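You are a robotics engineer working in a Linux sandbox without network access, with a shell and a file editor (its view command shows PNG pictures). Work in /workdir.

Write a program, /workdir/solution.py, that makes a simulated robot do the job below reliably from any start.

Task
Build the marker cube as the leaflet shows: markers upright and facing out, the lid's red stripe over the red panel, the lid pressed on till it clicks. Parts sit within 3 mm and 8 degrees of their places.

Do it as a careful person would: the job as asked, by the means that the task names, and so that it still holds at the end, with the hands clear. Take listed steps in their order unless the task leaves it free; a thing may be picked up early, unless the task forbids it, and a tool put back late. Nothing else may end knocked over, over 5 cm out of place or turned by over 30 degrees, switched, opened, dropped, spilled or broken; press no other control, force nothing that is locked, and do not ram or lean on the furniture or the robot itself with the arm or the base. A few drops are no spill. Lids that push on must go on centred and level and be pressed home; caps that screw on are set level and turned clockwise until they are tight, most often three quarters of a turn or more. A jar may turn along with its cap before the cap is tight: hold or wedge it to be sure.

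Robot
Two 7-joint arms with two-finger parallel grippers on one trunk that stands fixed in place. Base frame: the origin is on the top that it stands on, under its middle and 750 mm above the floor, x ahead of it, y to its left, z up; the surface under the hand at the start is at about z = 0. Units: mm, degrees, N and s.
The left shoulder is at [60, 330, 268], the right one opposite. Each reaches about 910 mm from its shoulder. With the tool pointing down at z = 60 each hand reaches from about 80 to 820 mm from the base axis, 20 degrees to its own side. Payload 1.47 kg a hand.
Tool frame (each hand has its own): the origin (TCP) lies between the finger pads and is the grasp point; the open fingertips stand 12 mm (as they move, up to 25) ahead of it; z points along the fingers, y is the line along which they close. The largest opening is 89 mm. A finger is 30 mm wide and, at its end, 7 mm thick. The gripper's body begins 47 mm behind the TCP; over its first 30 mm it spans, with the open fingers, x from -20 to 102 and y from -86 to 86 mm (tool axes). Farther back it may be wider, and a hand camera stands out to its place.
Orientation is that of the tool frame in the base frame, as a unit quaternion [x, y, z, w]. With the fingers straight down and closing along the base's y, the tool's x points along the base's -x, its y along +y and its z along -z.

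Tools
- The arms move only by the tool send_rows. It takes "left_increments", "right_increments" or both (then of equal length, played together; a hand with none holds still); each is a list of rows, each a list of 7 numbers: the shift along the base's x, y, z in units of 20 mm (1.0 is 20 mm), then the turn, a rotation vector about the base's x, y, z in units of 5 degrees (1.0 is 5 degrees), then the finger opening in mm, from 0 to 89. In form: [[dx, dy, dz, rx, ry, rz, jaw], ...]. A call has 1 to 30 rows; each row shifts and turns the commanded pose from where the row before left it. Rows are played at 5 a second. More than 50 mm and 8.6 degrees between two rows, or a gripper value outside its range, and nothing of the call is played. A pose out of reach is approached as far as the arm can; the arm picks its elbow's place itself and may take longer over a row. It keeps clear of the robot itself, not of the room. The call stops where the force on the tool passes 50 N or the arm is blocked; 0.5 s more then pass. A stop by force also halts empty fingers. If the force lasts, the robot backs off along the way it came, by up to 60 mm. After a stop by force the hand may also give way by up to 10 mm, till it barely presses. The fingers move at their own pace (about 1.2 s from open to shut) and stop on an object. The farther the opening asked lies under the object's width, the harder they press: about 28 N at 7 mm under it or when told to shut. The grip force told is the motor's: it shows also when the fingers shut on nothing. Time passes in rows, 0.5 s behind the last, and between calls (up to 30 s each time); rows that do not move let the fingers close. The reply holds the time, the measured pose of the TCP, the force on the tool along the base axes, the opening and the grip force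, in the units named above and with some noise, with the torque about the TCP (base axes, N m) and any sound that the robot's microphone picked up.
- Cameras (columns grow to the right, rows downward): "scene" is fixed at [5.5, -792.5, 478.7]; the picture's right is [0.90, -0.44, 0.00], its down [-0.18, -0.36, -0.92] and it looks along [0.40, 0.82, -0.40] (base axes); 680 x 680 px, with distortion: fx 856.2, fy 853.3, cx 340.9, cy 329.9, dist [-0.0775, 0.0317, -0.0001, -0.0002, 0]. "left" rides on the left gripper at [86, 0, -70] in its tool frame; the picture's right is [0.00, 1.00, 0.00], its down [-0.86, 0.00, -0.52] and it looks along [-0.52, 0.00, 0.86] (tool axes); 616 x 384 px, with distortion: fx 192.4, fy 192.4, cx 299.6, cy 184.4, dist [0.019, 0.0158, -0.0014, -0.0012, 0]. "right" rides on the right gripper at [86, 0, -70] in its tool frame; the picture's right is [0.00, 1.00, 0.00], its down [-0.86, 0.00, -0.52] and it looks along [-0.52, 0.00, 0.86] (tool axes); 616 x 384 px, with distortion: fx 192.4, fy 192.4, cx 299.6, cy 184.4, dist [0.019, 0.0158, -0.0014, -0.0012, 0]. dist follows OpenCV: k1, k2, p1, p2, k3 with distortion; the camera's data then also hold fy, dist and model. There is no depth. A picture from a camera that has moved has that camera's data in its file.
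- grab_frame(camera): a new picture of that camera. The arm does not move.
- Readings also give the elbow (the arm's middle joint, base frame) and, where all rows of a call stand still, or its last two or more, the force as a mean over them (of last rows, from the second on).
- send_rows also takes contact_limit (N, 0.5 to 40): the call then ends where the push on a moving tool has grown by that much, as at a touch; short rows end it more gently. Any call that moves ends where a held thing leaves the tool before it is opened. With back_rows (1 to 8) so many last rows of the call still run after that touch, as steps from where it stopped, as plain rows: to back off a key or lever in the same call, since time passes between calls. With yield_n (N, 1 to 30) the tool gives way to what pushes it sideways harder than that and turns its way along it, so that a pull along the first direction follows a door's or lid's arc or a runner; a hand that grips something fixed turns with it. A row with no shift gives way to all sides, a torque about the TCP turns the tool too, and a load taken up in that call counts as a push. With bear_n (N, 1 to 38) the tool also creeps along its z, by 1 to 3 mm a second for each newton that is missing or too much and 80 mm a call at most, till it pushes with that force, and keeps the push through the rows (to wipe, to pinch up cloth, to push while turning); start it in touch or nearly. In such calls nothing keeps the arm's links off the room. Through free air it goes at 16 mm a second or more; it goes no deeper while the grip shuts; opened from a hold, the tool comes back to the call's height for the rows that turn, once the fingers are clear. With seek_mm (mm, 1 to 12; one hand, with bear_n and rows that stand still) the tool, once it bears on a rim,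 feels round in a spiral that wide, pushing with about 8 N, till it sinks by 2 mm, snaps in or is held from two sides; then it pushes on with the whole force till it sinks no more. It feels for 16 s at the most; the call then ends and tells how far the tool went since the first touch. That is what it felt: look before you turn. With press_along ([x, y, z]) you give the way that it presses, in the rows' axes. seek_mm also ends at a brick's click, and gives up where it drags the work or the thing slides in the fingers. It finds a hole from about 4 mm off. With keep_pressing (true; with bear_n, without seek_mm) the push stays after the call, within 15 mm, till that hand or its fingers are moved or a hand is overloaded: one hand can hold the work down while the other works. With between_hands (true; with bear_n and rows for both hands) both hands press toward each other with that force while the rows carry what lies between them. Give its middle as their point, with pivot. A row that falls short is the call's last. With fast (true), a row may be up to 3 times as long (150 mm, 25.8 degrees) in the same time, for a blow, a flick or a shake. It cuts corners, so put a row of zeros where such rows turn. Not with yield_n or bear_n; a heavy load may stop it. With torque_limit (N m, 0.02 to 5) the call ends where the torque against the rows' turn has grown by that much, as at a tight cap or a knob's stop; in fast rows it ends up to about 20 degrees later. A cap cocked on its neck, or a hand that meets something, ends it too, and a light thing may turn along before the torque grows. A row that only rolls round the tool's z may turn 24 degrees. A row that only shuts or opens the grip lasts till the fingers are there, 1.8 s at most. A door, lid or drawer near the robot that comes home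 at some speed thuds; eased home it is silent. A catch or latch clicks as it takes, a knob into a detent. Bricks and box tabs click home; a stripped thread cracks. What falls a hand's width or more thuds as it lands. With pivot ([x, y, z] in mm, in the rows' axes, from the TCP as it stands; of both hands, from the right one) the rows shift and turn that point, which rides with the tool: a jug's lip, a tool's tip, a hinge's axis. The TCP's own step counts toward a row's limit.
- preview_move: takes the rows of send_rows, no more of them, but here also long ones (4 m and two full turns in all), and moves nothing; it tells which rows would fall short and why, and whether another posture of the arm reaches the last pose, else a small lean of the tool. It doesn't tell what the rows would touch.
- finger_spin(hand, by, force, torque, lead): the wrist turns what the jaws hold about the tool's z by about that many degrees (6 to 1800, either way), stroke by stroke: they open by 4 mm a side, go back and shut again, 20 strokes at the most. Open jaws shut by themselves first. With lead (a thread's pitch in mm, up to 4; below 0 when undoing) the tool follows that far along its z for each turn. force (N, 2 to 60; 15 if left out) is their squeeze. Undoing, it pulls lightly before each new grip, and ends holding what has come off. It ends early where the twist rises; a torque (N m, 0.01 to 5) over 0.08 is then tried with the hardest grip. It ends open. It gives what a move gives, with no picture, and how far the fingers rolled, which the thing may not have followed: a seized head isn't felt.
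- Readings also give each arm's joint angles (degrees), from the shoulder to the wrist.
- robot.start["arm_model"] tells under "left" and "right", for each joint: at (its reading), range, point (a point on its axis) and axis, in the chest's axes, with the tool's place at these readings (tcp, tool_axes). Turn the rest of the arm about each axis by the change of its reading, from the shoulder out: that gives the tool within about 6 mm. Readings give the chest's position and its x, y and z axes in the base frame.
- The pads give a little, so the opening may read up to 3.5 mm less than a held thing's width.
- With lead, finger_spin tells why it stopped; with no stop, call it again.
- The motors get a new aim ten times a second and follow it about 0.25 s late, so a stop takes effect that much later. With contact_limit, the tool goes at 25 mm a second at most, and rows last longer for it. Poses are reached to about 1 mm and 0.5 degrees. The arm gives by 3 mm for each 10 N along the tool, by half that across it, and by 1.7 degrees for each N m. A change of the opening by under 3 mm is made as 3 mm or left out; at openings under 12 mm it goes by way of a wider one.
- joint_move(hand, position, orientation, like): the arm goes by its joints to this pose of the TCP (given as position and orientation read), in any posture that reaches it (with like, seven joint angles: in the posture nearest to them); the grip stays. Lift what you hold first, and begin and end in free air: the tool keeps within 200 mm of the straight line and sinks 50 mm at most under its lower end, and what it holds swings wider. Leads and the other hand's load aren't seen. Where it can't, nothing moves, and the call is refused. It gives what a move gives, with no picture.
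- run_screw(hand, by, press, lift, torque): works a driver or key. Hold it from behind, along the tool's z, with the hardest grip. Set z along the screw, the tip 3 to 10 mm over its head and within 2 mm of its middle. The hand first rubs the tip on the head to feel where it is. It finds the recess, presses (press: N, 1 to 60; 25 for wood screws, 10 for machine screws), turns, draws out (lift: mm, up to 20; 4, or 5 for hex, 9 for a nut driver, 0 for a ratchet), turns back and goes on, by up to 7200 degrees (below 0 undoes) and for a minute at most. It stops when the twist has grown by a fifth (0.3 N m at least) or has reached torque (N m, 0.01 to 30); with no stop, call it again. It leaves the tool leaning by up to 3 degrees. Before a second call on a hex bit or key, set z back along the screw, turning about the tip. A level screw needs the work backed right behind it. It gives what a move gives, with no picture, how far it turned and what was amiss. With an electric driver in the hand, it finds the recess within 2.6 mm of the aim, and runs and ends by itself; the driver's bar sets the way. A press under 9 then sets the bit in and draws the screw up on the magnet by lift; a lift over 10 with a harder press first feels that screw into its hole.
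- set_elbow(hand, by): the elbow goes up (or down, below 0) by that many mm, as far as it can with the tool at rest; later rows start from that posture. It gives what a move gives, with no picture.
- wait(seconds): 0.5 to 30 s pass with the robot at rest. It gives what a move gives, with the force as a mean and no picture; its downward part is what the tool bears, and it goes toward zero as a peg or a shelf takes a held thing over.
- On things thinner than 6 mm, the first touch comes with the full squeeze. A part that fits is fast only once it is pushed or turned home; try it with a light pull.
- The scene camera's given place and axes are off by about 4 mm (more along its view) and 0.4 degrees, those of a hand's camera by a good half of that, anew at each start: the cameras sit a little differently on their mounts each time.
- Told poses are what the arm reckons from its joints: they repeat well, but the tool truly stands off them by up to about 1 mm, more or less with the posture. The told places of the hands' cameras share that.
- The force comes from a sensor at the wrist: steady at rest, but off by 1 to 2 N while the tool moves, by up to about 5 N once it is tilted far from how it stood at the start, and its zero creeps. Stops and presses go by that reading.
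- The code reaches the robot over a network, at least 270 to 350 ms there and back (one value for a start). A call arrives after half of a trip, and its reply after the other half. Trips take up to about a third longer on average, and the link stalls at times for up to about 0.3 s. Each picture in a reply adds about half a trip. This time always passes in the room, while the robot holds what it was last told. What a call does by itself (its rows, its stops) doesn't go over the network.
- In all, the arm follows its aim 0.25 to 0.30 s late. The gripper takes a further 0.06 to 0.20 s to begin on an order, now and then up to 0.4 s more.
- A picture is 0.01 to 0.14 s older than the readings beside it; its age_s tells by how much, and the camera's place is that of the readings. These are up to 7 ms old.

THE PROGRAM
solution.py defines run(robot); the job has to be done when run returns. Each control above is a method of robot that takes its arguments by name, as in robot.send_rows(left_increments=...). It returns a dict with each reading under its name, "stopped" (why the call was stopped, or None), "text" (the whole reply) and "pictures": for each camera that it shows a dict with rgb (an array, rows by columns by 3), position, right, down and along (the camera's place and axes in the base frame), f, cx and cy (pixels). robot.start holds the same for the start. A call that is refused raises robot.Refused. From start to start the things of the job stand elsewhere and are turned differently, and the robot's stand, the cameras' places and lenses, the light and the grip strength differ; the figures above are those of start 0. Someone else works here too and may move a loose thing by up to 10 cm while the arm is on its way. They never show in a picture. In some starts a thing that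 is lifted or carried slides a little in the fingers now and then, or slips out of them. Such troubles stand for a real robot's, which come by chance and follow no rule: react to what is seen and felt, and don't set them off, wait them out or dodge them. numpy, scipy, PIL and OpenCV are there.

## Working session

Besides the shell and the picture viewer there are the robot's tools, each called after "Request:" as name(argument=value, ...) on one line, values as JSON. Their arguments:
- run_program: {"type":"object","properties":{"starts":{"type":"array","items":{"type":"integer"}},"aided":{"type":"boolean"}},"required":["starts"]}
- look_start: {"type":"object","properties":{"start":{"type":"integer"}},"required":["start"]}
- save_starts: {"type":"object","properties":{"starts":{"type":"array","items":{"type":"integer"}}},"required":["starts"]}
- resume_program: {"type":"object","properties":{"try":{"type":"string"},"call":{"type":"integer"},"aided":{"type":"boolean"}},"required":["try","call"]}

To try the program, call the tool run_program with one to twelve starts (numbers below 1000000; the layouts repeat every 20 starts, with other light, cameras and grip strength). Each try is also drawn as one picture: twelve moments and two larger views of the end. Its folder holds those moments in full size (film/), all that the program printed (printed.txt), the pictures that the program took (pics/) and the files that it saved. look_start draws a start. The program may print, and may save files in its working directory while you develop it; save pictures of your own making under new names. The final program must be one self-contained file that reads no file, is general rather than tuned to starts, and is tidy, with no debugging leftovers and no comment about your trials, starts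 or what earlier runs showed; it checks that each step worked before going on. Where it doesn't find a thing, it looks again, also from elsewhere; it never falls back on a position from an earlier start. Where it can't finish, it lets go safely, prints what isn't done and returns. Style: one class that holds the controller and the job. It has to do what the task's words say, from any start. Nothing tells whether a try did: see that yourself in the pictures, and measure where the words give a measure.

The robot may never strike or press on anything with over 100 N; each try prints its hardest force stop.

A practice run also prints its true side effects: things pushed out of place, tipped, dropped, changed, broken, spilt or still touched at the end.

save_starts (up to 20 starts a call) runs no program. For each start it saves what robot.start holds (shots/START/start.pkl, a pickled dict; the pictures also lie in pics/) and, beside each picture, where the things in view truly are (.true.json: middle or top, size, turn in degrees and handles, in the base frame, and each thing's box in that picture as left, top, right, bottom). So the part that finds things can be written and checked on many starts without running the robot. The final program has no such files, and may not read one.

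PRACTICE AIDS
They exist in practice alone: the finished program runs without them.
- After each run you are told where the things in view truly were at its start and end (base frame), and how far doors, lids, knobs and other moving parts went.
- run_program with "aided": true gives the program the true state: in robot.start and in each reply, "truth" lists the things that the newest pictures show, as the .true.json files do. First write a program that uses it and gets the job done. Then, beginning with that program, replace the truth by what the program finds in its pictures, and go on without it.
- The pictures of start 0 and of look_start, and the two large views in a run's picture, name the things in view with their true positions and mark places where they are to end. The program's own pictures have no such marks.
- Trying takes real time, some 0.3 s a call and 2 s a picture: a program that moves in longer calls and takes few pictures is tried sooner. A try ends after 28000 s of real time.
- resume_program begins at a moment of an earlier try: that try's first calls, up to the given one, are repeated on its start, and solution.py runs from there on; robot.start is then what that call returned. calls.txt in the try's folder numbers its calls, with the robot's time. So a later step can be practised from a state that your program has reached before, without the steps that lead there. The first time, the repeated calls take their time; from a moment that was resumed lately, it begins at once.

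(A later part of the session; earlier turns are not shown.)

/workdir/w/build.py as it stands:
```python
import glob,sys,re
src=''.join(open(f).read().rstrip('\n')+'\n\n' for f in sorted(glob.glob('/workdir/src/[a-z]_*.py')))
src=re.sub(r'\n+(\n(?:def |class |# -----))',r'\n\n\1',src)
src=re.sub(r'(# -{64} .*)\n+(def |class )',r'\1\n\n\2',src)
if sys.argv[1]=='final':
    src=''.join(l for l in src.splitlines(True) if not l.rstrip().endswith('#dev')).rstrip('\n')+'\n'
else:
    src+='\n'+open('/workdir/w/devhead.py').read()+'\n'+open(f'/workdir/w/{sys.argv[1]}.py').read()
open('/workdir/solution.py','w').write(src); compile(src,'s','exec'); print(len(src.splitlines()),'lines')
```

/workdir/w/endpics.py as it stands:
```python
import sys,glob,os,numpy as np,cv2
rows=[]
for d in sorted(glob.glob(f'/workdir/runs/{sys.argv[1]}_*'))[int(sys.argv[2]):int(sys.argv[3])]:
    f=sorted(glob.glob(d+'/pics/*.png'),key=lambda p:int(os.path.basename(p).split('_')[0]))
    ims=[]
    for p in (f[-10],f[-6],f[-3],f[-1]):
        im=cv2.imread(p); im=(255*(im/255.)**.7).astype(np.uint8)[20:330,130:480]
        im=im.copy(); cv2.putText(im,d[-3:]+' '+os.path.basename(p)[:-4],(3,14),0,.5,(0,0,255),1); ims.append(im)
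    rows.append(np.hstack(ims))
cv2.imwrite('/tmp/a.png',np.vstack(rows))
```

Request:
run_program(starts=[410,411,412,413,414,415,416,417,418,419])

```text
start 410: the program ran to its end; ended at 683 s after 374 calls; force stops 0; side effects: none; picture: runs/026_start410/film.png
truly, at the start (base frame, mm): cube base middle [363.0, 27.0, 51.0], turned -83.0 degrees; brass weight middle [437.0, 275.0, 28.0], turned 14.0 degrees; brass weight middle [343.0, 474.0, 20.0], turned 106.0 degrees; steel weight middle [265.0, 206.0, 20.0], turned 25.0 degrees; corner post middle [400.0, 424.0, 48.0], turned -90.0 degrees; corner post middle [400.0, 368.0, 48.0], turned -90.0 degrees; corner post middle [400.0, 312.0, 48.0], turned -90.0 degrees; corner post middle [400.0, 256.0, 48.0], turned -90.0 degrees; red marker panel middle [370.0, -308.0, 45.0], turned -90.0 degrees; blue marker panel middle [260.0, -308.0, 45.0], turned -90.0 degrees; green marker panel middle [425.0, -308.0, 45.0], turned -90.0 degrees; yellow marker panel middle [315.0, -308.0, 45.0], turned -90.0 degrees; cube lid middle [391.0, -118.0, 18.0], turned -177.0 degrees; leaflet middle [575.0, 50.0, 133.0], turned -90.0 degrees; kitting board middle [340.0, 340.0, 10.0], turned -90.0 degrees; small white box middle [531.0, 451.0, 34.0], turned -90.0 degrees
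truly, at the end (base frame, mm): cube base middle [363.0, 27.0, 51.0], turned -83.0 degrees; corner post middle [414.0, -13.0, 54.0], turned -173.0 degrees; corner post middle [403.0, 78.0, 54.0], turned -82.0 degrees; corner post middle [312.0, 67.0, 54.0], turned -83.0 degrees; corner post middle [323.0, -25.0, 54.0], turned -83.0 degrees; red marker panel middle [317.0, 22.0, 56.0], turned -83.0 degrees; green marker panel middle [408.0, 32.0, 56.0], turned 97.0 degrees; yellow marker panel middle [357.0, 72.0, 56.0], turned -173.0 degrees; cube lid middle [363.0, 27.0, 105.0], turned -83.0 degrees; grey lead middle [126.0, -594.0, 11.0]; test lamp switch middle [467.0, -511.0, 30.0], turned to 7.0 degrees (shut -7.0, open 7.0); yellow lead middle [125.0, -688.0, 11.0]; kitting board middle [340.0, 340.0, 10.0], turned -90.0 degrees; grey plug middle [28.0, -570.0, 15.0], turned -90.0 degrees; tracker power switch middle [495.0, -650.0, 51.0], turned to -7.0 degrees (shut -7.0, open 7.0); violet test lamp middle [486.0, -486.0, 42.0], turned 142.0 degrees
truly, parts that move: test lamp switch turns from -7 (shut) to 7 (open) degrees: 7 at the start, 7 to 7 on the way, 7 at the end; tracker power switch turns from -7 (shut) to 7 (open) degrees: -7 at the start, -7 to -7 on the way, -7 at the end; table scale tare button slides from 0 (shut) to 2 (open) mm: -0 at the start, -0 to -0 on the way, -0 at the end; mailer box lid turns from 0 (shut) to 125 (open) degrees: -0 at the start, -0 to -0 on the way, -0 at the end
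The marker cube is built.

start 411: the program ran to its end; ended at 710 s after 378 calls; force stops 0; side effects: none; picture: runs/026_start411/film.png
truly, at the start (base frame, mm): cube base middle [335.0, -38.0, 51.0], turned 92.0 degrees; brass weight middle [285.0, 412.0, 28.0], turned 127.0 degrees; brass weight middle [443.0, 300.0, 28.0], turned 18.0 degrees; steel weight middle [267.0, 287.0, 28.0], turned -108.0 degrees; corner post middle [392.0, 391.0, 48.0], turned -90.0 degrees; corner post middle [393.0, 335.0, 48.0], turned -90.0 degrees; corner post middle [393.0, 279.0, 48.0], turned -90.0 degrees; corner post middle [393.0, 223.0, 48.0], turned -90.0 degrees; red marker panel middle [370.0, -358.0, 45.0], turned -90.0 degrees; blue marker panel middle [260.0, -358.0, 45.0], turned -90.0 degrees; green marker panel middle [425.0, -358.0, 45.0], turned -90.0 degrees; yellow marker panel middle [315.0, -358.0, 45.0], turned -90.0 degrees; cube lid middle [311.0, -199.0, 19.0], turned 100.0 degrees; leaflet middle [575.0, 0.0, 133.0], turned -90.0 degrees; kitting board middle [333.0, 307.0, 10.0], turned -90.0 degrees; small white box middle [531.0, 401.0, 34.0], turned -90.0 degrees
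truly, at the end (base frame, mm): cube base middle [336.0, -38.0, 51.0], turned 92.0 degrees; corner post middle [288.0, 6.0, 54.0], turned -177.0 degrees; corner post middle [383.0, -82.0, 54.0], turned -88.0 degrees; corner post middle [380.0, 10.0, 54.0], turned -93.0 degrees; corner post middle [292.0, -86.0, 54.0], turned -86.0 degrees; green marker panel middle [289.0, -39.0, 56.0], turned -88.0 degrees; yellow marker panel middle [337.0, -84.0, 56.0], turned 2.0 degrees; cube lid middle [336.0, -38.0, 105.0], turned 92.0 degrees; grey lead middle [126.0, -644.0, 11.0]; test lamp switch middle [467.0, -561.0, 30.0], turned to 7.0 degrees (shut -7.0, open 7.0); table scale middle [330.0, 725.0, 9.0], turned -90.0 degrees; violet test lamp middle [486.0, -536.0, 42.0], turned 142.0 degrees; grey plug middle [28.0, -620.0, 15.0], turned -90.0 degrees; yellow lead middle [125.0, -738.0, 11.0]; kitting board middle [333.0, 307.0, 10.0], turned -90.0 degrees; tracker power switch middle [495.0, -700.0, 51.0], turned to -7.0 degrees (shut -7.0, open 7.0)
truly, parts that move: test lamp switch turns from -7 (shut) to 7 (open) degrees: 7 at the start, 7 to 7 on the way, 7 at the end; table scale tare button slides from 0 (shut) to 2 (open) mm: -0 at the start, -0 to -0 on the way, -0 at the end; tracker power switch turns from -7 (shut) to 7 (open) degrees: -7 at the start, -7 to -7 on the way, -7 at the end
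The marker cube is built.

start 412: the program ran to its end; ended at 776 s after 425 calls; force stops 0; side effects: none; picture: runs/026_start412/film.png
truly, at the start (base frame, mm): cube base middle [392.0, 96.0, 51.0], turned -112.0 degrees; brass weight middle [440.0, 223.0, 28.0], turned 129.0 degrees; brass weight middle [323.0, 419.0, 28.0], turned -40.0 degrees; steel weight middle [184.0, 220.0, 11.0], turned 89.0 degrees; corner post middle [402.0, 404.0, 48.0], turned -92.0 degrees; corner post middle [401.0, 348.0, 48.0], turned -92.0 degrees; corner post middle [399.0, 292.0, 48.0], turned -92.0 degrees; corner post middle [397.0, 236.0, 48.0], turned -92.0 degrees; red marker panel middle [370.0, -308.0, 45.0], turned -90.0 degrees; blue marker panel middle [260.0, -308.0, 45.0], turned -90.0 degrees; green marker panel middle [425.0, -308.0, 45.0], turned -90.0 degrees; yellow marker panel middle [315.0, -308.0, 45.0], turned -90.0 degrees; cube lid middle [391.0, -175.0, 19.0], turned -175.0 degrees; leaflet middle [575.0, 50.0, 133.0], turned -90.0 degrees; kitting board middle [340.0, -240.0, 11.0], turned -90.0 degrees; kitting board middle [340.0, 321.0, 10.0], turned -92.0 degrees
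truly, at the end (base frame, mm): cube base middle [392.0, 96.0, 51.0], turned -112.0 degrees; brass weight middle [383.0, 119.0, 34.0], turned 58.0 degrees; brass weight middle [416.0, 106.0, 34.0], turned -19.0 degrees; steel weight middle [402.0, 72.0, 34.0], turned 174.0 degrees; corner post middle [418.0, 36.0, 54.0], turned 157.0 degrees; corner post middle [367.0, 156.0, 54.0], turned -112.0 degrees; corner post middle [453.0, 122.0, 54.0], turned -112.0 degrees; corner post middle [333.0, 70.0, 54.0], turned -112.0 degrees; blue marker panel middle [375.0, 54.0, 56.0], turned -21.0 degrees; cube lid middle [392.0, 96.0, 105.0], turned -112.0 degrees; grey lead middle [126.0, -594.0, 11.0]; test lamp switch middle [467.0, -511.0, 30.0], turned to 7.0 degrees (shut -7.0, open 7.0); yellow lead middle [125.0, -688.0, 11.0]; grey plug middle [28.0, -570.0, 15.0], turned -90.0 degrees; tracker power switch middle [495.0, -650.0, 51.0], turned to -7.0 degrees (shut -7.0, open 7.0); violet test lamp middle [486.0, -486.0, 42.0], turned 142.0 degrees
truly, parts that move: test lamp switch turns from -7 (shut) to 7 (open) degrees: 7 at the start, 7 to 7 on the way, 7 at the end; table scale tare button slides from 0 (shut) to 2 (open) mm: -0 at the start, -0 to -0 on the way, -0 at the end; mailer box lid turns from 0 (shut) to 125 (open) degrees: -0 at the start, -0 to -0 on the way, -0 at the end; tracker power switch turns from -7 (shut) to 7 (open) degrees: -7 at the start, -7 to -7 on the way, -7 at the end
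lid: it is not where it was
The marker cube is built.

start 413: the program ran to its end; ended at 725 s after 401 calls; force stops 0; side effects: none; picture: runs/026_start413/film.png
truly, at the start (base frame, mm): cube base middle [392.0, 80.0, 51.0], turned 13.0 degrees; brass weight middle [441.0, 369.0, 28.0], turned 152.0 degrees; brass weight middle [292.0, 226.0, 28.0], turned -150.0 degrees; steel weight middle [223.0, 180.0, 11.0], turned 2.0 degrees; corner post middle [400.0, 424.0, 48.0], turned -90.0 degrees; corner post middle [400.0, 368.0, 48.0], turned -90.0 degrees; corner post middle [400.0, 312.0, 48.0], turned -90.0 degrees; corner post middle [400.0, 256.0, 48.0], turned -90.0 degrees; red marker panel middle [370.0, -308.0, 45.0], turned -90.0 degrees; blue marker panel middle [260.0, -308.0, 45.0], turned -90.0 degrees; green marker panel middle [425.0, -308.0, 45.0], turned -90.0 degrees; yellow marker panel middle [315.0, -308.0, 45.0], turned -90.0 degrees; cube lid middle [306.0, -151.0, 19.0], turned 86.0 degrees; leaflet middle [575.0, 50.0, 133.0], turned -90.0 degrees; kitting board middle [340.0, -240.0, 11.0], turned -90.0 degrees; kitting board middle [340.0, 340.0, 10.0], turned -90.0 degrees
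truly, at the end (base frame, mm): cube base middle [392.0, 80.0, 51.0], turned 13.0 degrees; brass weight middle [379.0, 58.0, 34.0], turned 81.0 degrees; brass weight middle [370.0, 94.0, 34.0], turned -144.0 degrees; steel weight middle [405.0, 102.0, 34.0], turned -133.0 degrees; corner post middle [426.0, 136.0, 54.0], turned -166.0 degrees; corner post middle [358.0, 25.0, 54.0], turned -78.0 degrees; corner post middle [336.0, 115.0, 54.0], turned -75.0 degrees; corner post middle [448.0, 46.0, 54.0], turned -78.0 degrees; red marker panel middle [403.0, 36.0, 56.0], turned 13.0 degrees; yellow marker panel middle [347.0, 70.0, 56.0], turned -77.0 degrees; cube lid middle [392.0, 80.0, 105.0], turned 13.0 degrees; grey lead middle [126.0, -594.0, 11.0]; test lamp switch middle [467.0, -511.0, 30.0], turned to 7.0 degrees (shut -7.0, open 7.0); yellow lead middle [125.0, -688.0, 11.0]; kitting board middle [340.0, 340.0, 10.0], turned -90.0 degrees; grey plug middle [28.0, -570.0, 15.0], turned -90.0 degrees
truly, parts that move: table scale tare button slides from 0 (shut) to 2 (open) mm: -0 at the start, -0 to -0 on the way, -0 at the end; test lamp switch turns from -7 (shut) to 7 (open) degrees: 7 at the start, 7 to 7 on the way, 7 at the end; tracker power switch turns from -7 (shut) to 7 (open) degrees: -7 at the start, -7 to -7 on the way, -7 at the end; mailer box lid turns from 0 (shut) to 125 (open) degrees: -0 at the start, -0 to -0 on the way, -0 at the end
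The marker cube is built.

start 414: the program ran to its end; ended at 796 s after 439 calls; force stops 0; side effects: none; picture: runs/026_start414/film.png
truly, at the start (base frame, mm): cube base middle [311.0, -26.0, 51.0], turned 112.0 degrees; brass weight middle [345.0, 311.0, 28.0], turned -86.0 degrees; brass weight middle [444.0, 414.0, 28.0], turned 72.0 degrees; steel weight middle [178.0, 254.0, 11.0], turned -92.0 degrees; corner post middle [385.0, 423.0, 48.0], turned -88.0 degrees; corner post middle [386.0, 368.0, 48.0], turned -88.0 degrees; corner post middle [388.0, 312.0, 48.0], turned -88.0 degrees; corner post middle [390.0, 256.0, 48.0], turned -88.0 degrees; red marker panel middle [370.0, -308.0, 45.0], turned -90.0 degrees; blue marker panel middle [260.0, -308.0, 45.0], turned -90.0 degrees; green marker panel middle [425.0, -308.0, 45.0], turned -90.0 degrees; yellow marker panel middle [315.0, -308.0, 45.0], turned -90.0 degrees; cube lid middle [400.0, -174.0, 19.0], turned 3.0 degrees; leaflet middle [575.0, 50.0, 133.0], turned -90.0 degrees; kitting board middle [340.0, -240.0, 11.0], turned -90.0 degrees; kitting board middle [327.0, 338.0, 10.0], turned -88.0 degrees
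truly, at the end (base frame, mm): cube base middle [312.0, -26.0, 51.0], turned 113.0 degrees; brass weight middle [335.0, -35.0, 34.0], turned -153.0 degrees; brass weight middle [303.0, -49.0, 34.0], turned -78.0 degrees; steel weight middle [288.0, -17.0, 34.0], turned 35.0 degrees; corner post middle [252.0, -1.0, 54.0], turned -157.0 degrees; corner post middle [372.0, -50.0, 54.0], turned -69.0 degrees; corner post middle [287.0, -86.0, 54.0], turned -68.0 degrees; corner post middle [337.0, 35.0, 54.0], turned -66.0 degrees; blue marker panel middle [295.0, 18.0, 56.0], turned -157.0 degrees; cube lid middle [312.0, -26.0, 105.0], turned 113.0 degrees; grey lead middle [126.0, -594.0, 11.0]; test lamp switch middle [467.0, -511.0, 30.0], turned to 7.0 degrees (shut -7.0, open 7.0); yellow lead middle [125.0, -688.0, 11.0]; kitting board middle [327.0, 338.0, 10.0], turned -88.0 degrees; grey plug middle [28.0, -570.0, 15.0], turned -90.0 degrees; tracker power switch middle [495.0, -650.0, 51.0], turned to -7.0 degrees (shut -7.0, open 7.0)
truly, parts that move: test lamp switch turns from -7 (shut) to 7 (open) degrees: 7 at the start, 7 to 7 on the way, 7 at the end; table scale tare button slides from 0 (shut) to 2 (open) mm: -0 at the start, -0 to -0 on the way, -0 at the end; tracker power switch turns from -7 (shut) to 7 (open) degrees: -7 at the start, -7 to -7 on the way, -7 at the end
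The marker cube is built.

start 415: the program ran to its end; ended at 687 s after 381 calls; force stops 0; side effects: none; picture: runs/026_start415/film.png
truly, at the start (base frame, mm): cube base middle [324.0, 52.0, 51.0], turned 27.0 degrees; brass weight middle [289.0, 357.0, 28.0], turned -156.0 degrees; brass weight middle [285.0, 449.0, 28.0], turned 165.0 degrees; steel weight middle [157.0, 264.0, 20.0], turned -123.0 degrees; corner post middle [400.0, 424.0, 48.0], turned -90.0 degrees; corner post middle [400.0, 368.0, 48.0], turned -90.0 degrees; corner post middle [400.0, 312.0, 48.0], turned -90.0 degrees; corner post middle [400.0, 256.0, 48.0], turned -90.0 degrees; red marker panel middle [370.0, -308.0, 45.0], turned -90.0 degrees; blue marker panel middle [260.0, -308.0, 45.0], turned -90.0 degrees; green marker panel middle [425.0, -308.0, 45.0], turned -90.0 degrees; yellow marker panel middle [315.0, -308.0, 45.0], turned -90.0 degrees; cube lid middle [354.0, -128.0, 19.0], turned 98.0 degrees; kitting board middle [340.0, -240.0, 11.0], turned -90.0 degrees; leaflet middle [575.0, 50.0, 133.0], turned -90.0 degrees; kitting board middle [340.0, 340.0, 10.0], turned -90.0 degrees
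truly, at the end (base frame, mm): cube base middle [324.0, 52.0, 51.0], turned 27.0 degrees; brass weight middle [300.0, 59.0, 34.0], turned -164.0 degrees; brass weight middle [316.0, 28.0, 34.0], turned 128.0 degrees; steel weight middle [331.0, 76.0, 34.0], turned 124.0 degrees; corner post middle [343.0, 114.0, 54.0], turned -150.0 degrees; corner post middle [304.0, -10.0, 54.0], turned -64.0 degrees; corner post middle [261.0, 72.0, 54.0], turned -61.0 degrees; corner post middle [386.0, 32.0, 54.0], turned -63.0 degrees; green marker panel middle [302.0, 93.0, 56.0], turned -153.0 degrees; cube lid middle [324.0, 52.0, 105.0], turned 27.0 degrees; grey lead middle [126.0, -594.0, 11.0]; table scale tare button middle [244.0, 720.0, 19.0], slid to -0.0 (shut 0.0, open 2.0); test lamp switch middle [467.0, -511.0, 30.0], turned to 7.0 degrees (shut -7.0, open 7.0); yellow lead middle [125.0, -688.0, 11.0]; grey plug middle [28.0, -570.0, 15.0], turned -90.0 degrees; kitting board middle [340.0, 340.0, 10.0], turned -90.0 degrees
truly, parts that move: table scale tare button slides from 0 (shut) to 2 (open) mm: -0 at the start, -0 to -0 on the way, -0 at the end; test lamp switch turns from -7 (shut) to 7 (open) degrees: 7 at the start, 7 to 7 on the way, 7 at the end; tracker power switch turns from -7 (shut) to 7 (open) degrees: -7 at the start, -7 to -7 on the way, -7 at the end
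The marker cube is built.

start 416: the program ran to its end; ended at 685 s after 368 calls; force stops 0; side effects: none; picture: runs/026_start416/film.png
truly, at the start (base frame, mm): cube base middle [378.0, 94.0, 51.0], turned 78.0 degrees; brass weight middle [359.0, 472.0, 20.0], turned -70.0 degrees; brass weight middle [449.0, 371.0, 28.0], turned -102.0 degrees; steel weight middle [207.0, 234.0, 20.0], turned 72.0 degrees; corner post middle [400.0, 424.0, 48.0], turned -90.0 degrees; corner post middle [400.0, 368.0, 48.0], turned -90.0 degrees; corner post middle [400.0, 312.0, 48.0], turned -90.0 degrees; corner post middle [400.0, 256.0, 48.0], turned -90.0 degrees; red marker panel middle [370.0, -308.0, 45.0], turned -90.0 degrees; blue marker panel middle [260.0, -308.0, 45.0], turned -90.0 degrees; green marker panel middle [425.0, -308.0, 45.0], turned -90.0 degrees; yellow marker panel middle [315.0, -308.0, 45.0], turned -90.0 degrees; cube lid middle [379.0, -147.0, 19.0], turned -46.0 degrees; leaflet middle [575.0, 50.0, 133.0], turned -90.0 degrees; kitting board middle [340.0, 340.0, 10.0], turned -90.0 degrees; kitting board middle [340.0, -240.0, 11.0], turned -90.0 degrees
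truly, at the end (base frame, mm): cube base middle [378.0, 94.0, 51.0], turned 78.0 degrees; brass weight middle [357.0, 80.0, 34.0], turned -53.0 degrees; brass weight middle [392.0, 72.0, 34.0], turned 166.0 degrees; steel weight middle [364.0, 116.0, 34.0], turned 64.0 degrees; corner post middle [344.0, 149.0, 54.0], turned 169.0 degrees; corner post middle [413.0, 39.0, 54.0], turned -103.0 degrees; corner post middle [324.0, 59.0, 54.0], turned -101.0 degrees; corner post middle [434.0, 129.0, 54.0], turned -100.0 degrees; blue marker panel middle [388.0, 139.0, 56.0], turned 167.0 degrees; green marker panel middle [334.0, 105.0, 56.0], turned -103.0 degrees; cube lid middle [378.0, 94.0, 105.0], turned 78.0 degrees; grey lead middle [126.0, -594.0, 11.0]; table scale tare button middle [244.0, 720.0, 19.0], slid to -0.0 (shut 0.0, open 2.0); test lamp switch middle [467.0, -511.0, 30.0], turned to 7.0 degrees (shut -7.0, open 7.0); yellow lead middle [125.0, -688.0, 11.0]; grey plug middle [28.0, -570.0, 15.0], turned -90.0 degrees
truly, parts that move: table scale tare button slides from 0 (shut) to 2 (open) mm: -0 at the start, -0 to -0 on the way, -0 at the end; test lamp switch turns from -7 (shut) to 7 (open) degrees: 7 at the start, 7 to 7 on the way, 7 at the end; tracker power switch turns from -7 (shut) to 7 (open) degrees: -7 at the start, -7 to -7 on the way, -7 at the end; mailer box lid turns from 0 (shut) to 125 (open) degrees: -0 at the start, -0 to -0 on the way, -0 at the end
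The marker cube is built.

start 417: the program ran to its end; ended at 844 s after 478 calls; force stops 0; side effects: none; picture: runs/026_start417/film.png
truly, at the start (base frame, mm): cube base middle [320.0, -61.0, 51.0], turned -120.0 degrees; brass weight middle [310.0, 325.0, 28.0], turned -175.0 degrees; brass weight middle [474.0, 311.0, 20.0], turned -147.0 degrees; steel weight middle [271.0, 404.0, 28.0], turned 110.0 degrees; corner post middle [400.0, 374.0, 48.0], turned -90.0 degrees; corner post middle [400.0, 318.0, 48.0], turned -90.0 degrees; corner post middle [400.0, 262.0, 48.0], turned -90.0 degrees; corner post middle [400.0, 206.0, 48.0], turned -90.0 degrees; red marker panel middle [370.0, -358.0, 45.0], turned -90.0 degrees; blue marker panel middle [260.0, -358.0, 45.0], turned -90.0 degrees; green marker panel middle [425.0, -358.0, 45.0], turned -90.0 degrees; yellow marker panel middle [315.0, -358.0, 45.0], turned -90.0 degrees; cube lid middle [350.0, -232.0, 19.0], turned -90.0 degrees; leaflet middle [575.0, 0.0, 133.0], turned -90.0 degrees; kitting board middle [340.0, 290.0, 10.0], turned -90.0 degrees; small white box middle [531.0, 401.0, 34.0], turned -90.0 degrees
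truly, at the end (base frame, mm): cube base middle [321.0, -62.0, 51.0], turned -120.0 degrees; corner post middle [337.0, -125.0, 54.0], turned 148.0 degrees; corner post middle [384.0, -45.0, 54.0], turned -120.0 degrees; corner post middle [258.0, -78.0, 54.0], turned -119.0 degrees; blue marker panel middle [298.0, -101.0, 56.0], turned -30.0 degrees; green marker panel middle [361.0, -84.0, 56.0], turned 60.0 degrees; cube lid middle [321.0, -62.0, 105.0], turned -120.0 degrees; grey lead middle [126.0, -644.0, 11.0]; test lamp switch middle [467.0, -561.0, 30.0], turned to 7.0 degrees (shut -7.0, open 7.0); table scale middle [330.0, 725.0, 9.0], turned -90.0 degrees; violet test lamp middle [486.0, -536.0, 42.0], turned 142.0 degrees; grey plug middle [28.0, -620.0, 15.0], turned -90.0 degrees; yellow lead middle [125.0, -738.0, 11.0]; tracker power switch middle [495.0, -700.0, 51.0], turned to -7.0 degrees (shut -7.0, open 7.0); grey plug middle [28.0, -668.0, 15.0], turned -90.0 degrees; kitting board middle [340.0, -290.0, 11.0], turned -90.0 degrees
truly, parts that move: table scale tare button slides from 0 (shut) to 2 (open) mm: -0 at the start, -0 to -0 on the way, -0 at the end; test lamp switch turns from -7 (shut) to 7 (open) degrees: 7 at the start, 7 to 7 on the way, 7 at the end; tracker power switch turns from -7 (shut) to 7 (open) degrees: -7 at the start, -7 to -7 on the way, -7 at the end
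brass weight: it slipped out of the fingers
brass weight: it slipped out of the fingers
corner post: it slipped out of the fingers
The marker cube is built.

start 418: the program ran to its end; ended at 785 s after 423 calls; force stops 0; side effects: none; picture: runs/026_start418/film.png
truly, at the start (base frame, mm): cube base middle [323.0, 55.0, 51.0], turned 22.0 degrees; brass weight middle [305.0, 223.0, 28.0], turned 119.0 degrees; brass weight middle [427.0, 186.0, 11.0], turned -2.0 degrees; steel weight middle [272.0, 323.0, 28.0], turned -14.0 degrees; corner post middle [400.0, 424.0, 48.0], turned -90.0 degrees; corner post middle [400.0, 368.0, 48.0], turned -90.0 degrees; corner post middle [400.0, 312.0, 48.0], turned -90.0 degrees; corner post middle [400.0, 256.0, 48.0], turned -90.0 degrees; red marker panel middle [370.0, -308.0, 45.0], turned -90.0 degrees; blue marker panel middle [260.0, -308.0, 45.0], turned -90.0 degrees; green marker panel middle [425.0, -308.0, 45.0], turned -90.0 degrees; yellow marker panel middle [315.0, -308.0, 45.0], turned -90.0 degrees; cube lid middle [385.0, -156.0, 19.0], turned 143.0 degrees; leaflet middle [575.0, 50.0, 133.0], turned -90.0 degrees; kitting board middle [340.0, -240.0, 11.0], turned -90.0 degrees; kitting board middle [340.0, 340.0, 10.0], turned -90.0 degrees
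truly, at the end (base frame, mm): cube base middle [324.0, 55.0, 51.0], turned 22.0 degrees; brass weight middle [300.0, 65.0, 34.0], turned 115.0 degrees; brass weight middle [314.0, 31.0, 34.0], turned 33.0 degrees; steel weight middle [333.0, 79.0, 34.0], turned -111.0 degrees; corner post middle [349.0, 116.0, 54.0], turned -158.0 degrees; corner post middle [298.0, -5.0, 54.0], turned -67.0 degrees; corner post middle [263.0, 81.0, 54.0], turned -157.0 degrees; corner post middle [384.0, 30.0, 54.0], turned -69.0 degrees; green marker panel middle [306.0, 98.0, 56.0], turned -158.0 degrees; yellow marker panel middle [281.0, 38.0, 56.0], turned -68.0 degrees; cube lid middle [324.0, 55.0, 105.0], turned 22.0 degrees; grey lead middle [126.0, -594.0, 11.0]; test lamp switch middle [467.0, -511.0, 30.0], turned to 7.0 degrees (shut -7.0, open 7.0); yellow lead middle [125.0, -688.0, 11.0]; grey plug middle [28.0, -570.0, 15.0], turned -90.0 degrees; kitting board middle [340.0, 340.0, 10.0], turned -90.0 degrees
truly, parts that move: table scale tare button slides from 0 (shut) to 2 (open) mm: -0 at the start, -0 to -0 on the way, -0 at the end; test lamp switch turns from -7 (shut) to 7 (open) degrees: 7 at the start, 7 to 7 on the way, 7 at the end; tracker power switch turns from -7 (shut) to 7 (open) degrees: -7 at the start, -7 to -7 on the way, -7 at the end
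corner post: it slipped out of the fingers
The marker cube is built.

start 419: the program ran to its end; ended at 709 s after 388 calls; force stops 0; side effects: none; picture: runs/026_start419/film.png
truly, at the start (base frame, mm): cube base middle [314.0, -26.0, 51.0], turned 94.0 degrees; brass weight middle [310.0, 249.0, 28.0], turned -164.0 degrees; brass weight middle [267.0, 361.0, 28.0], turned 89.0 degrees; steel weight middle [197.0, 196.0, 28.0], turned -16.0 degrees; corner post middle [348.0, 391.0, 48.0], turned -90.0 degrees; corner post middle [348.0, 335.0, 48.0], turned -90.0 degrees; corner post middle [348.0, 279.0, 48.0], turned -90.0 degrees; corner post middle [348.0, 223.0, 48.0], turned -90.0 degrees; red marker panel middle [320.0, -358.0, 45.0], turned -90.0 degrees; blue marker panel middle [210.0, -358.0, 45.0], turned -90.0 degrees; green marker panel middle [375.0, -358.0, 45.0], turned -90.0 degrees; yellow marker panel middle [265.0, -358.0, 45.0], turned -90.0 degrees; cube lid middle [256.0, -231.0, 19.0], turned 116.0 degrees; leaflet middle [525.0, 0.0, 133.0], turned -90.0 degrees; kitting board middle [288.0, 307.0, 10.0], turned -90.0 degrees; small white box middle [481.0, 401.0, 34.0], turned -90.0 degrees
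truly, at the end (base frame, mm): cube base middle [306.0, -23.0, 51.0], turned 95.0 degrees; brass weight middle [290.0, -42.0, 34.0], turned 18.0 degrees; brass weight middle [326.0, -40.0, 34.0], turned 42.0 degrees; steel weight middle [286.0, -6.0, 34.0], turned 20.0 degrees; corner post middle [356.0, -64.0, 54.0], turned -84.0 degrees; corner post middle [264.0, -73.0, 54.0], turned -85.0 degrees; corner post middle [348.0, 28.0, 54.0], turned -85.0 degrees; corner post middle [256.0, 19.0, 54.0], turned -84.0 degrees; green marker panel middle [260.0, -26.0, 56.0], turned -85.0 degrees; cube lid middle [306.0, -23.0, 105.0], turned 95.0 degrees; test lamp switch middle [417.0, -561.0, 30.0], turned to 7.0 degrees (shut -7.0, open 7.0); violet test lamp middle [436.0, -536.0, 42.0], turned 142.0 degrees; tracker power switch middle [445.0, -700.0, 51.0], turned to -7.0 degrees (shut -7.0, open 7.0); grey lead middle [76.0, -644.0, 11.0]; small white box middle [481.0, 401.0, 34.0], turned -90.0 degrees; kitting board middle [288.0, 307.0, 10.0], turned -90.0 degrees
truly, parts that move: test lamp switch turns from -7 (shut) to 7 (open) degrees: 7 at the start, 7 to 7 on the way, 7 at the end; table scale tare button slides from 0 (shut) to 2 (open) mm: -0 at the start, -0 to -0 on the way, -0 at the end; mailer box lid turns from 0 (shut) to 125 (open) degrees: -0 at the start, -0 to -0 on the way, -0 at the end; tracker power switch turns from -7 (shut) to 7 (open) degrees: -7 at the start, -7 to -7 on the way, -7 at the end
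The marker cube is built.
```

```bash
cd /workdir; python w/endpics.py 026 0 5; cp /tmp/a.png /tmp/a1.png;  python w/endpics.py 026 5 10; cp /tmp/a.png /tmp/a2.png
```

```text
(no output)
```

View /tmp/a1.png

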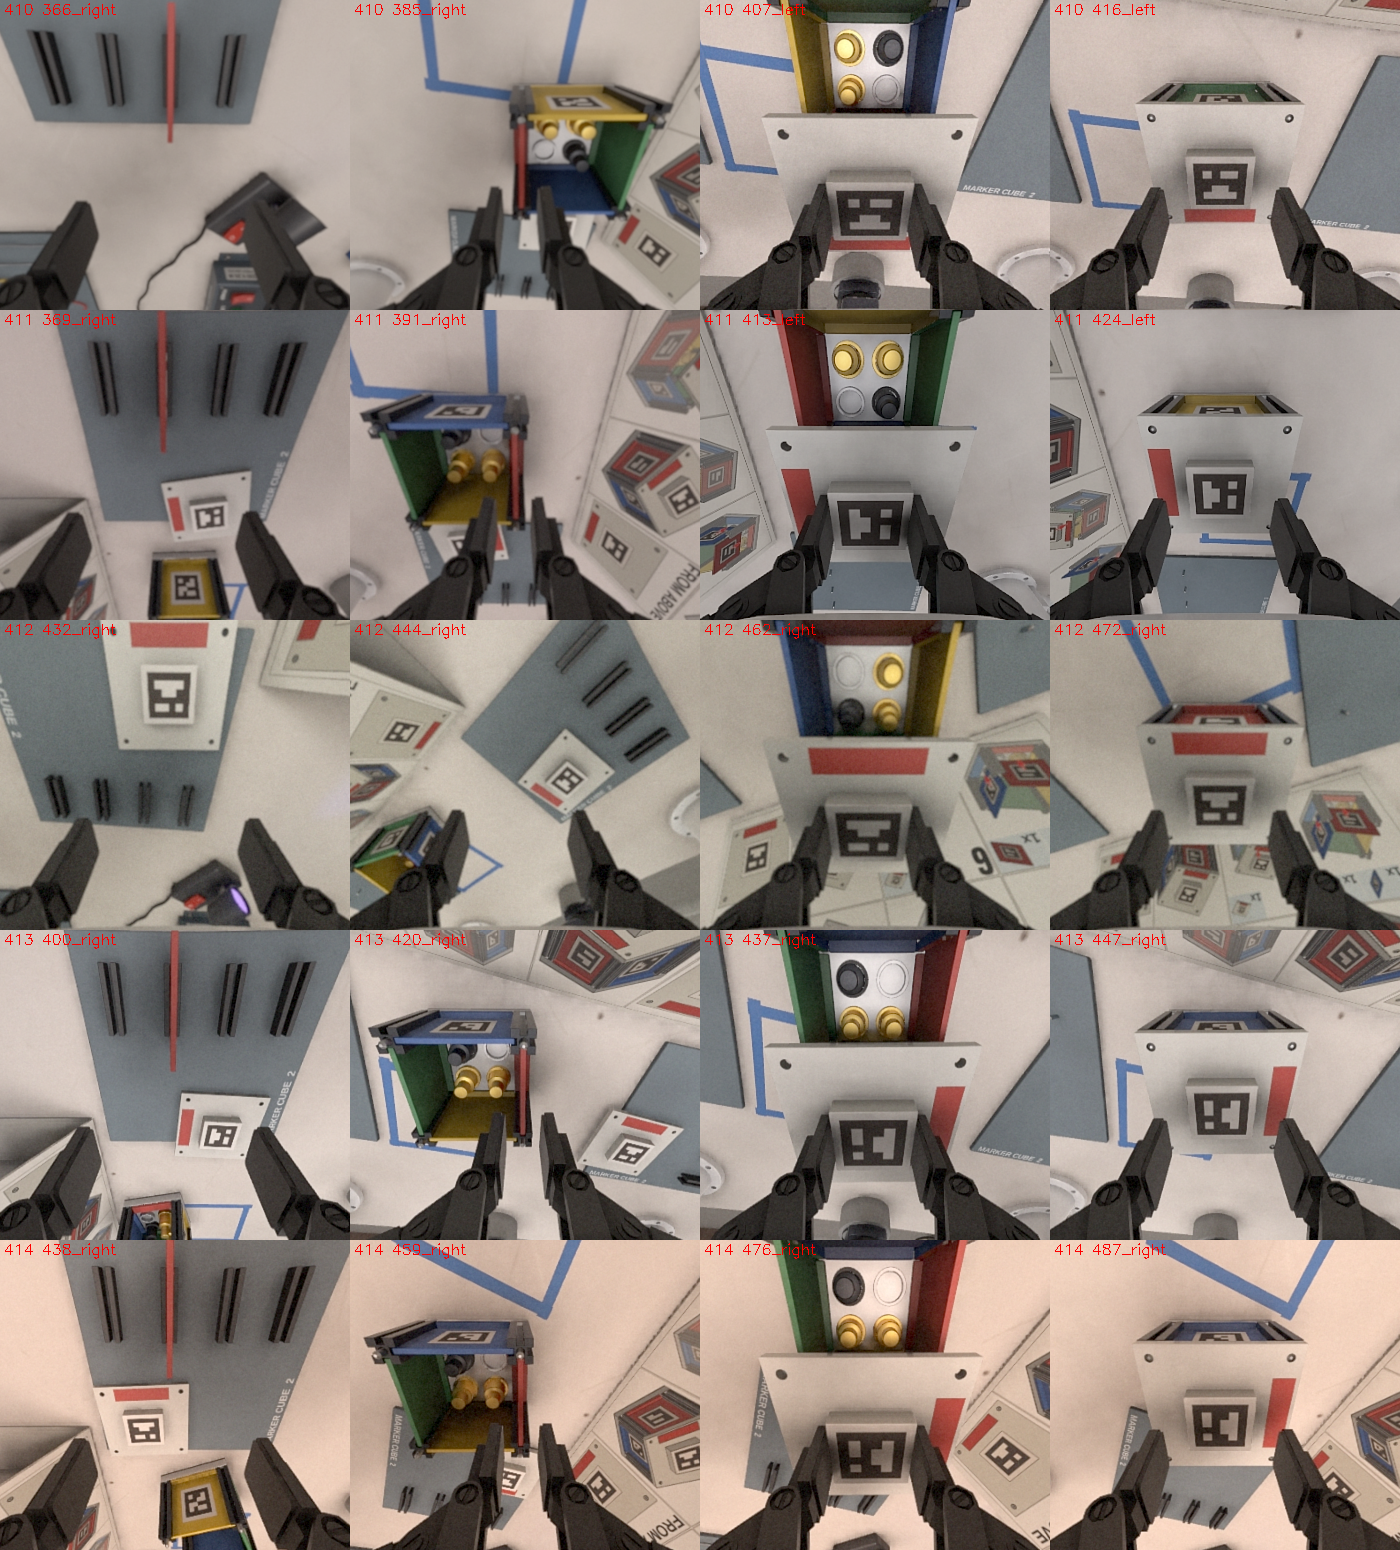

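View /tmp/a2.png

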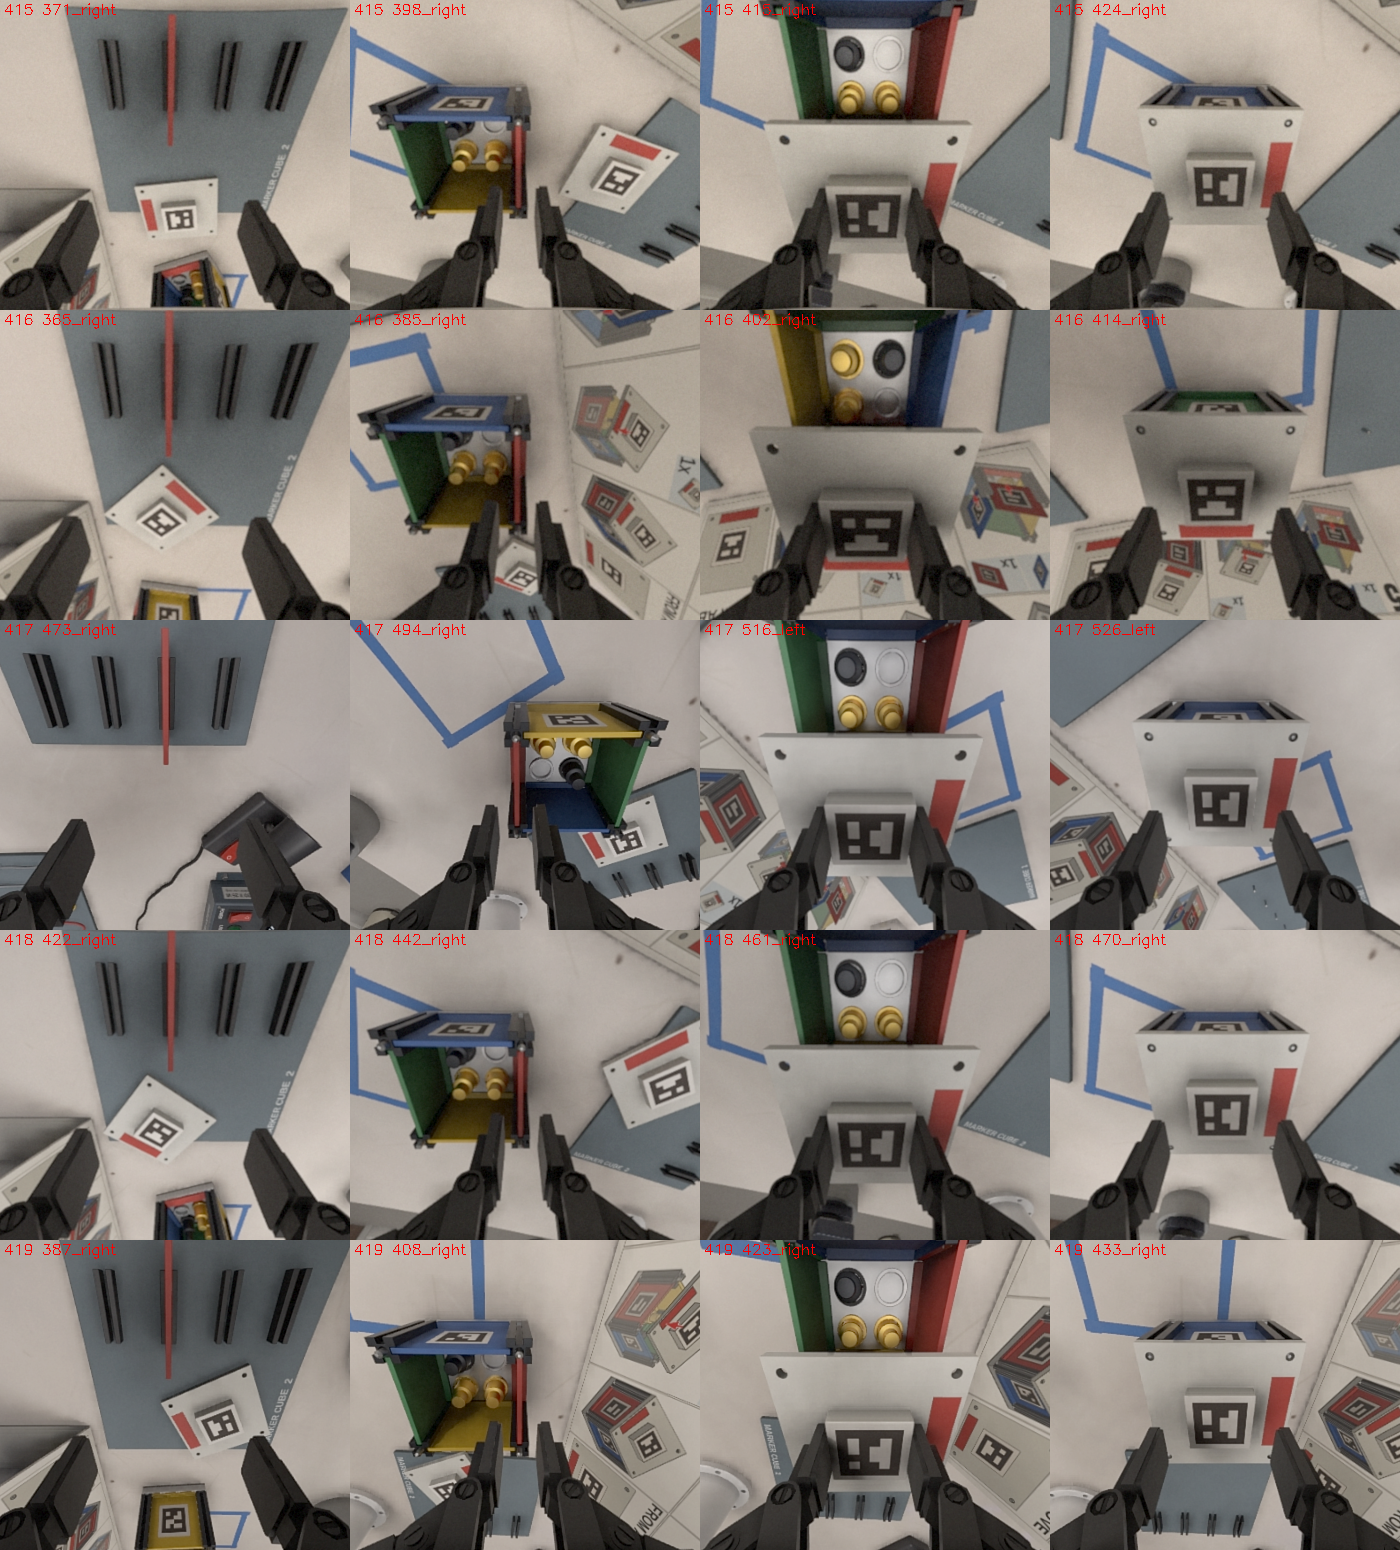

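```bash
cd /workdir; cmp solution.py w/final_025.py && python w/build.py lift
```

```text
1646 lines
```

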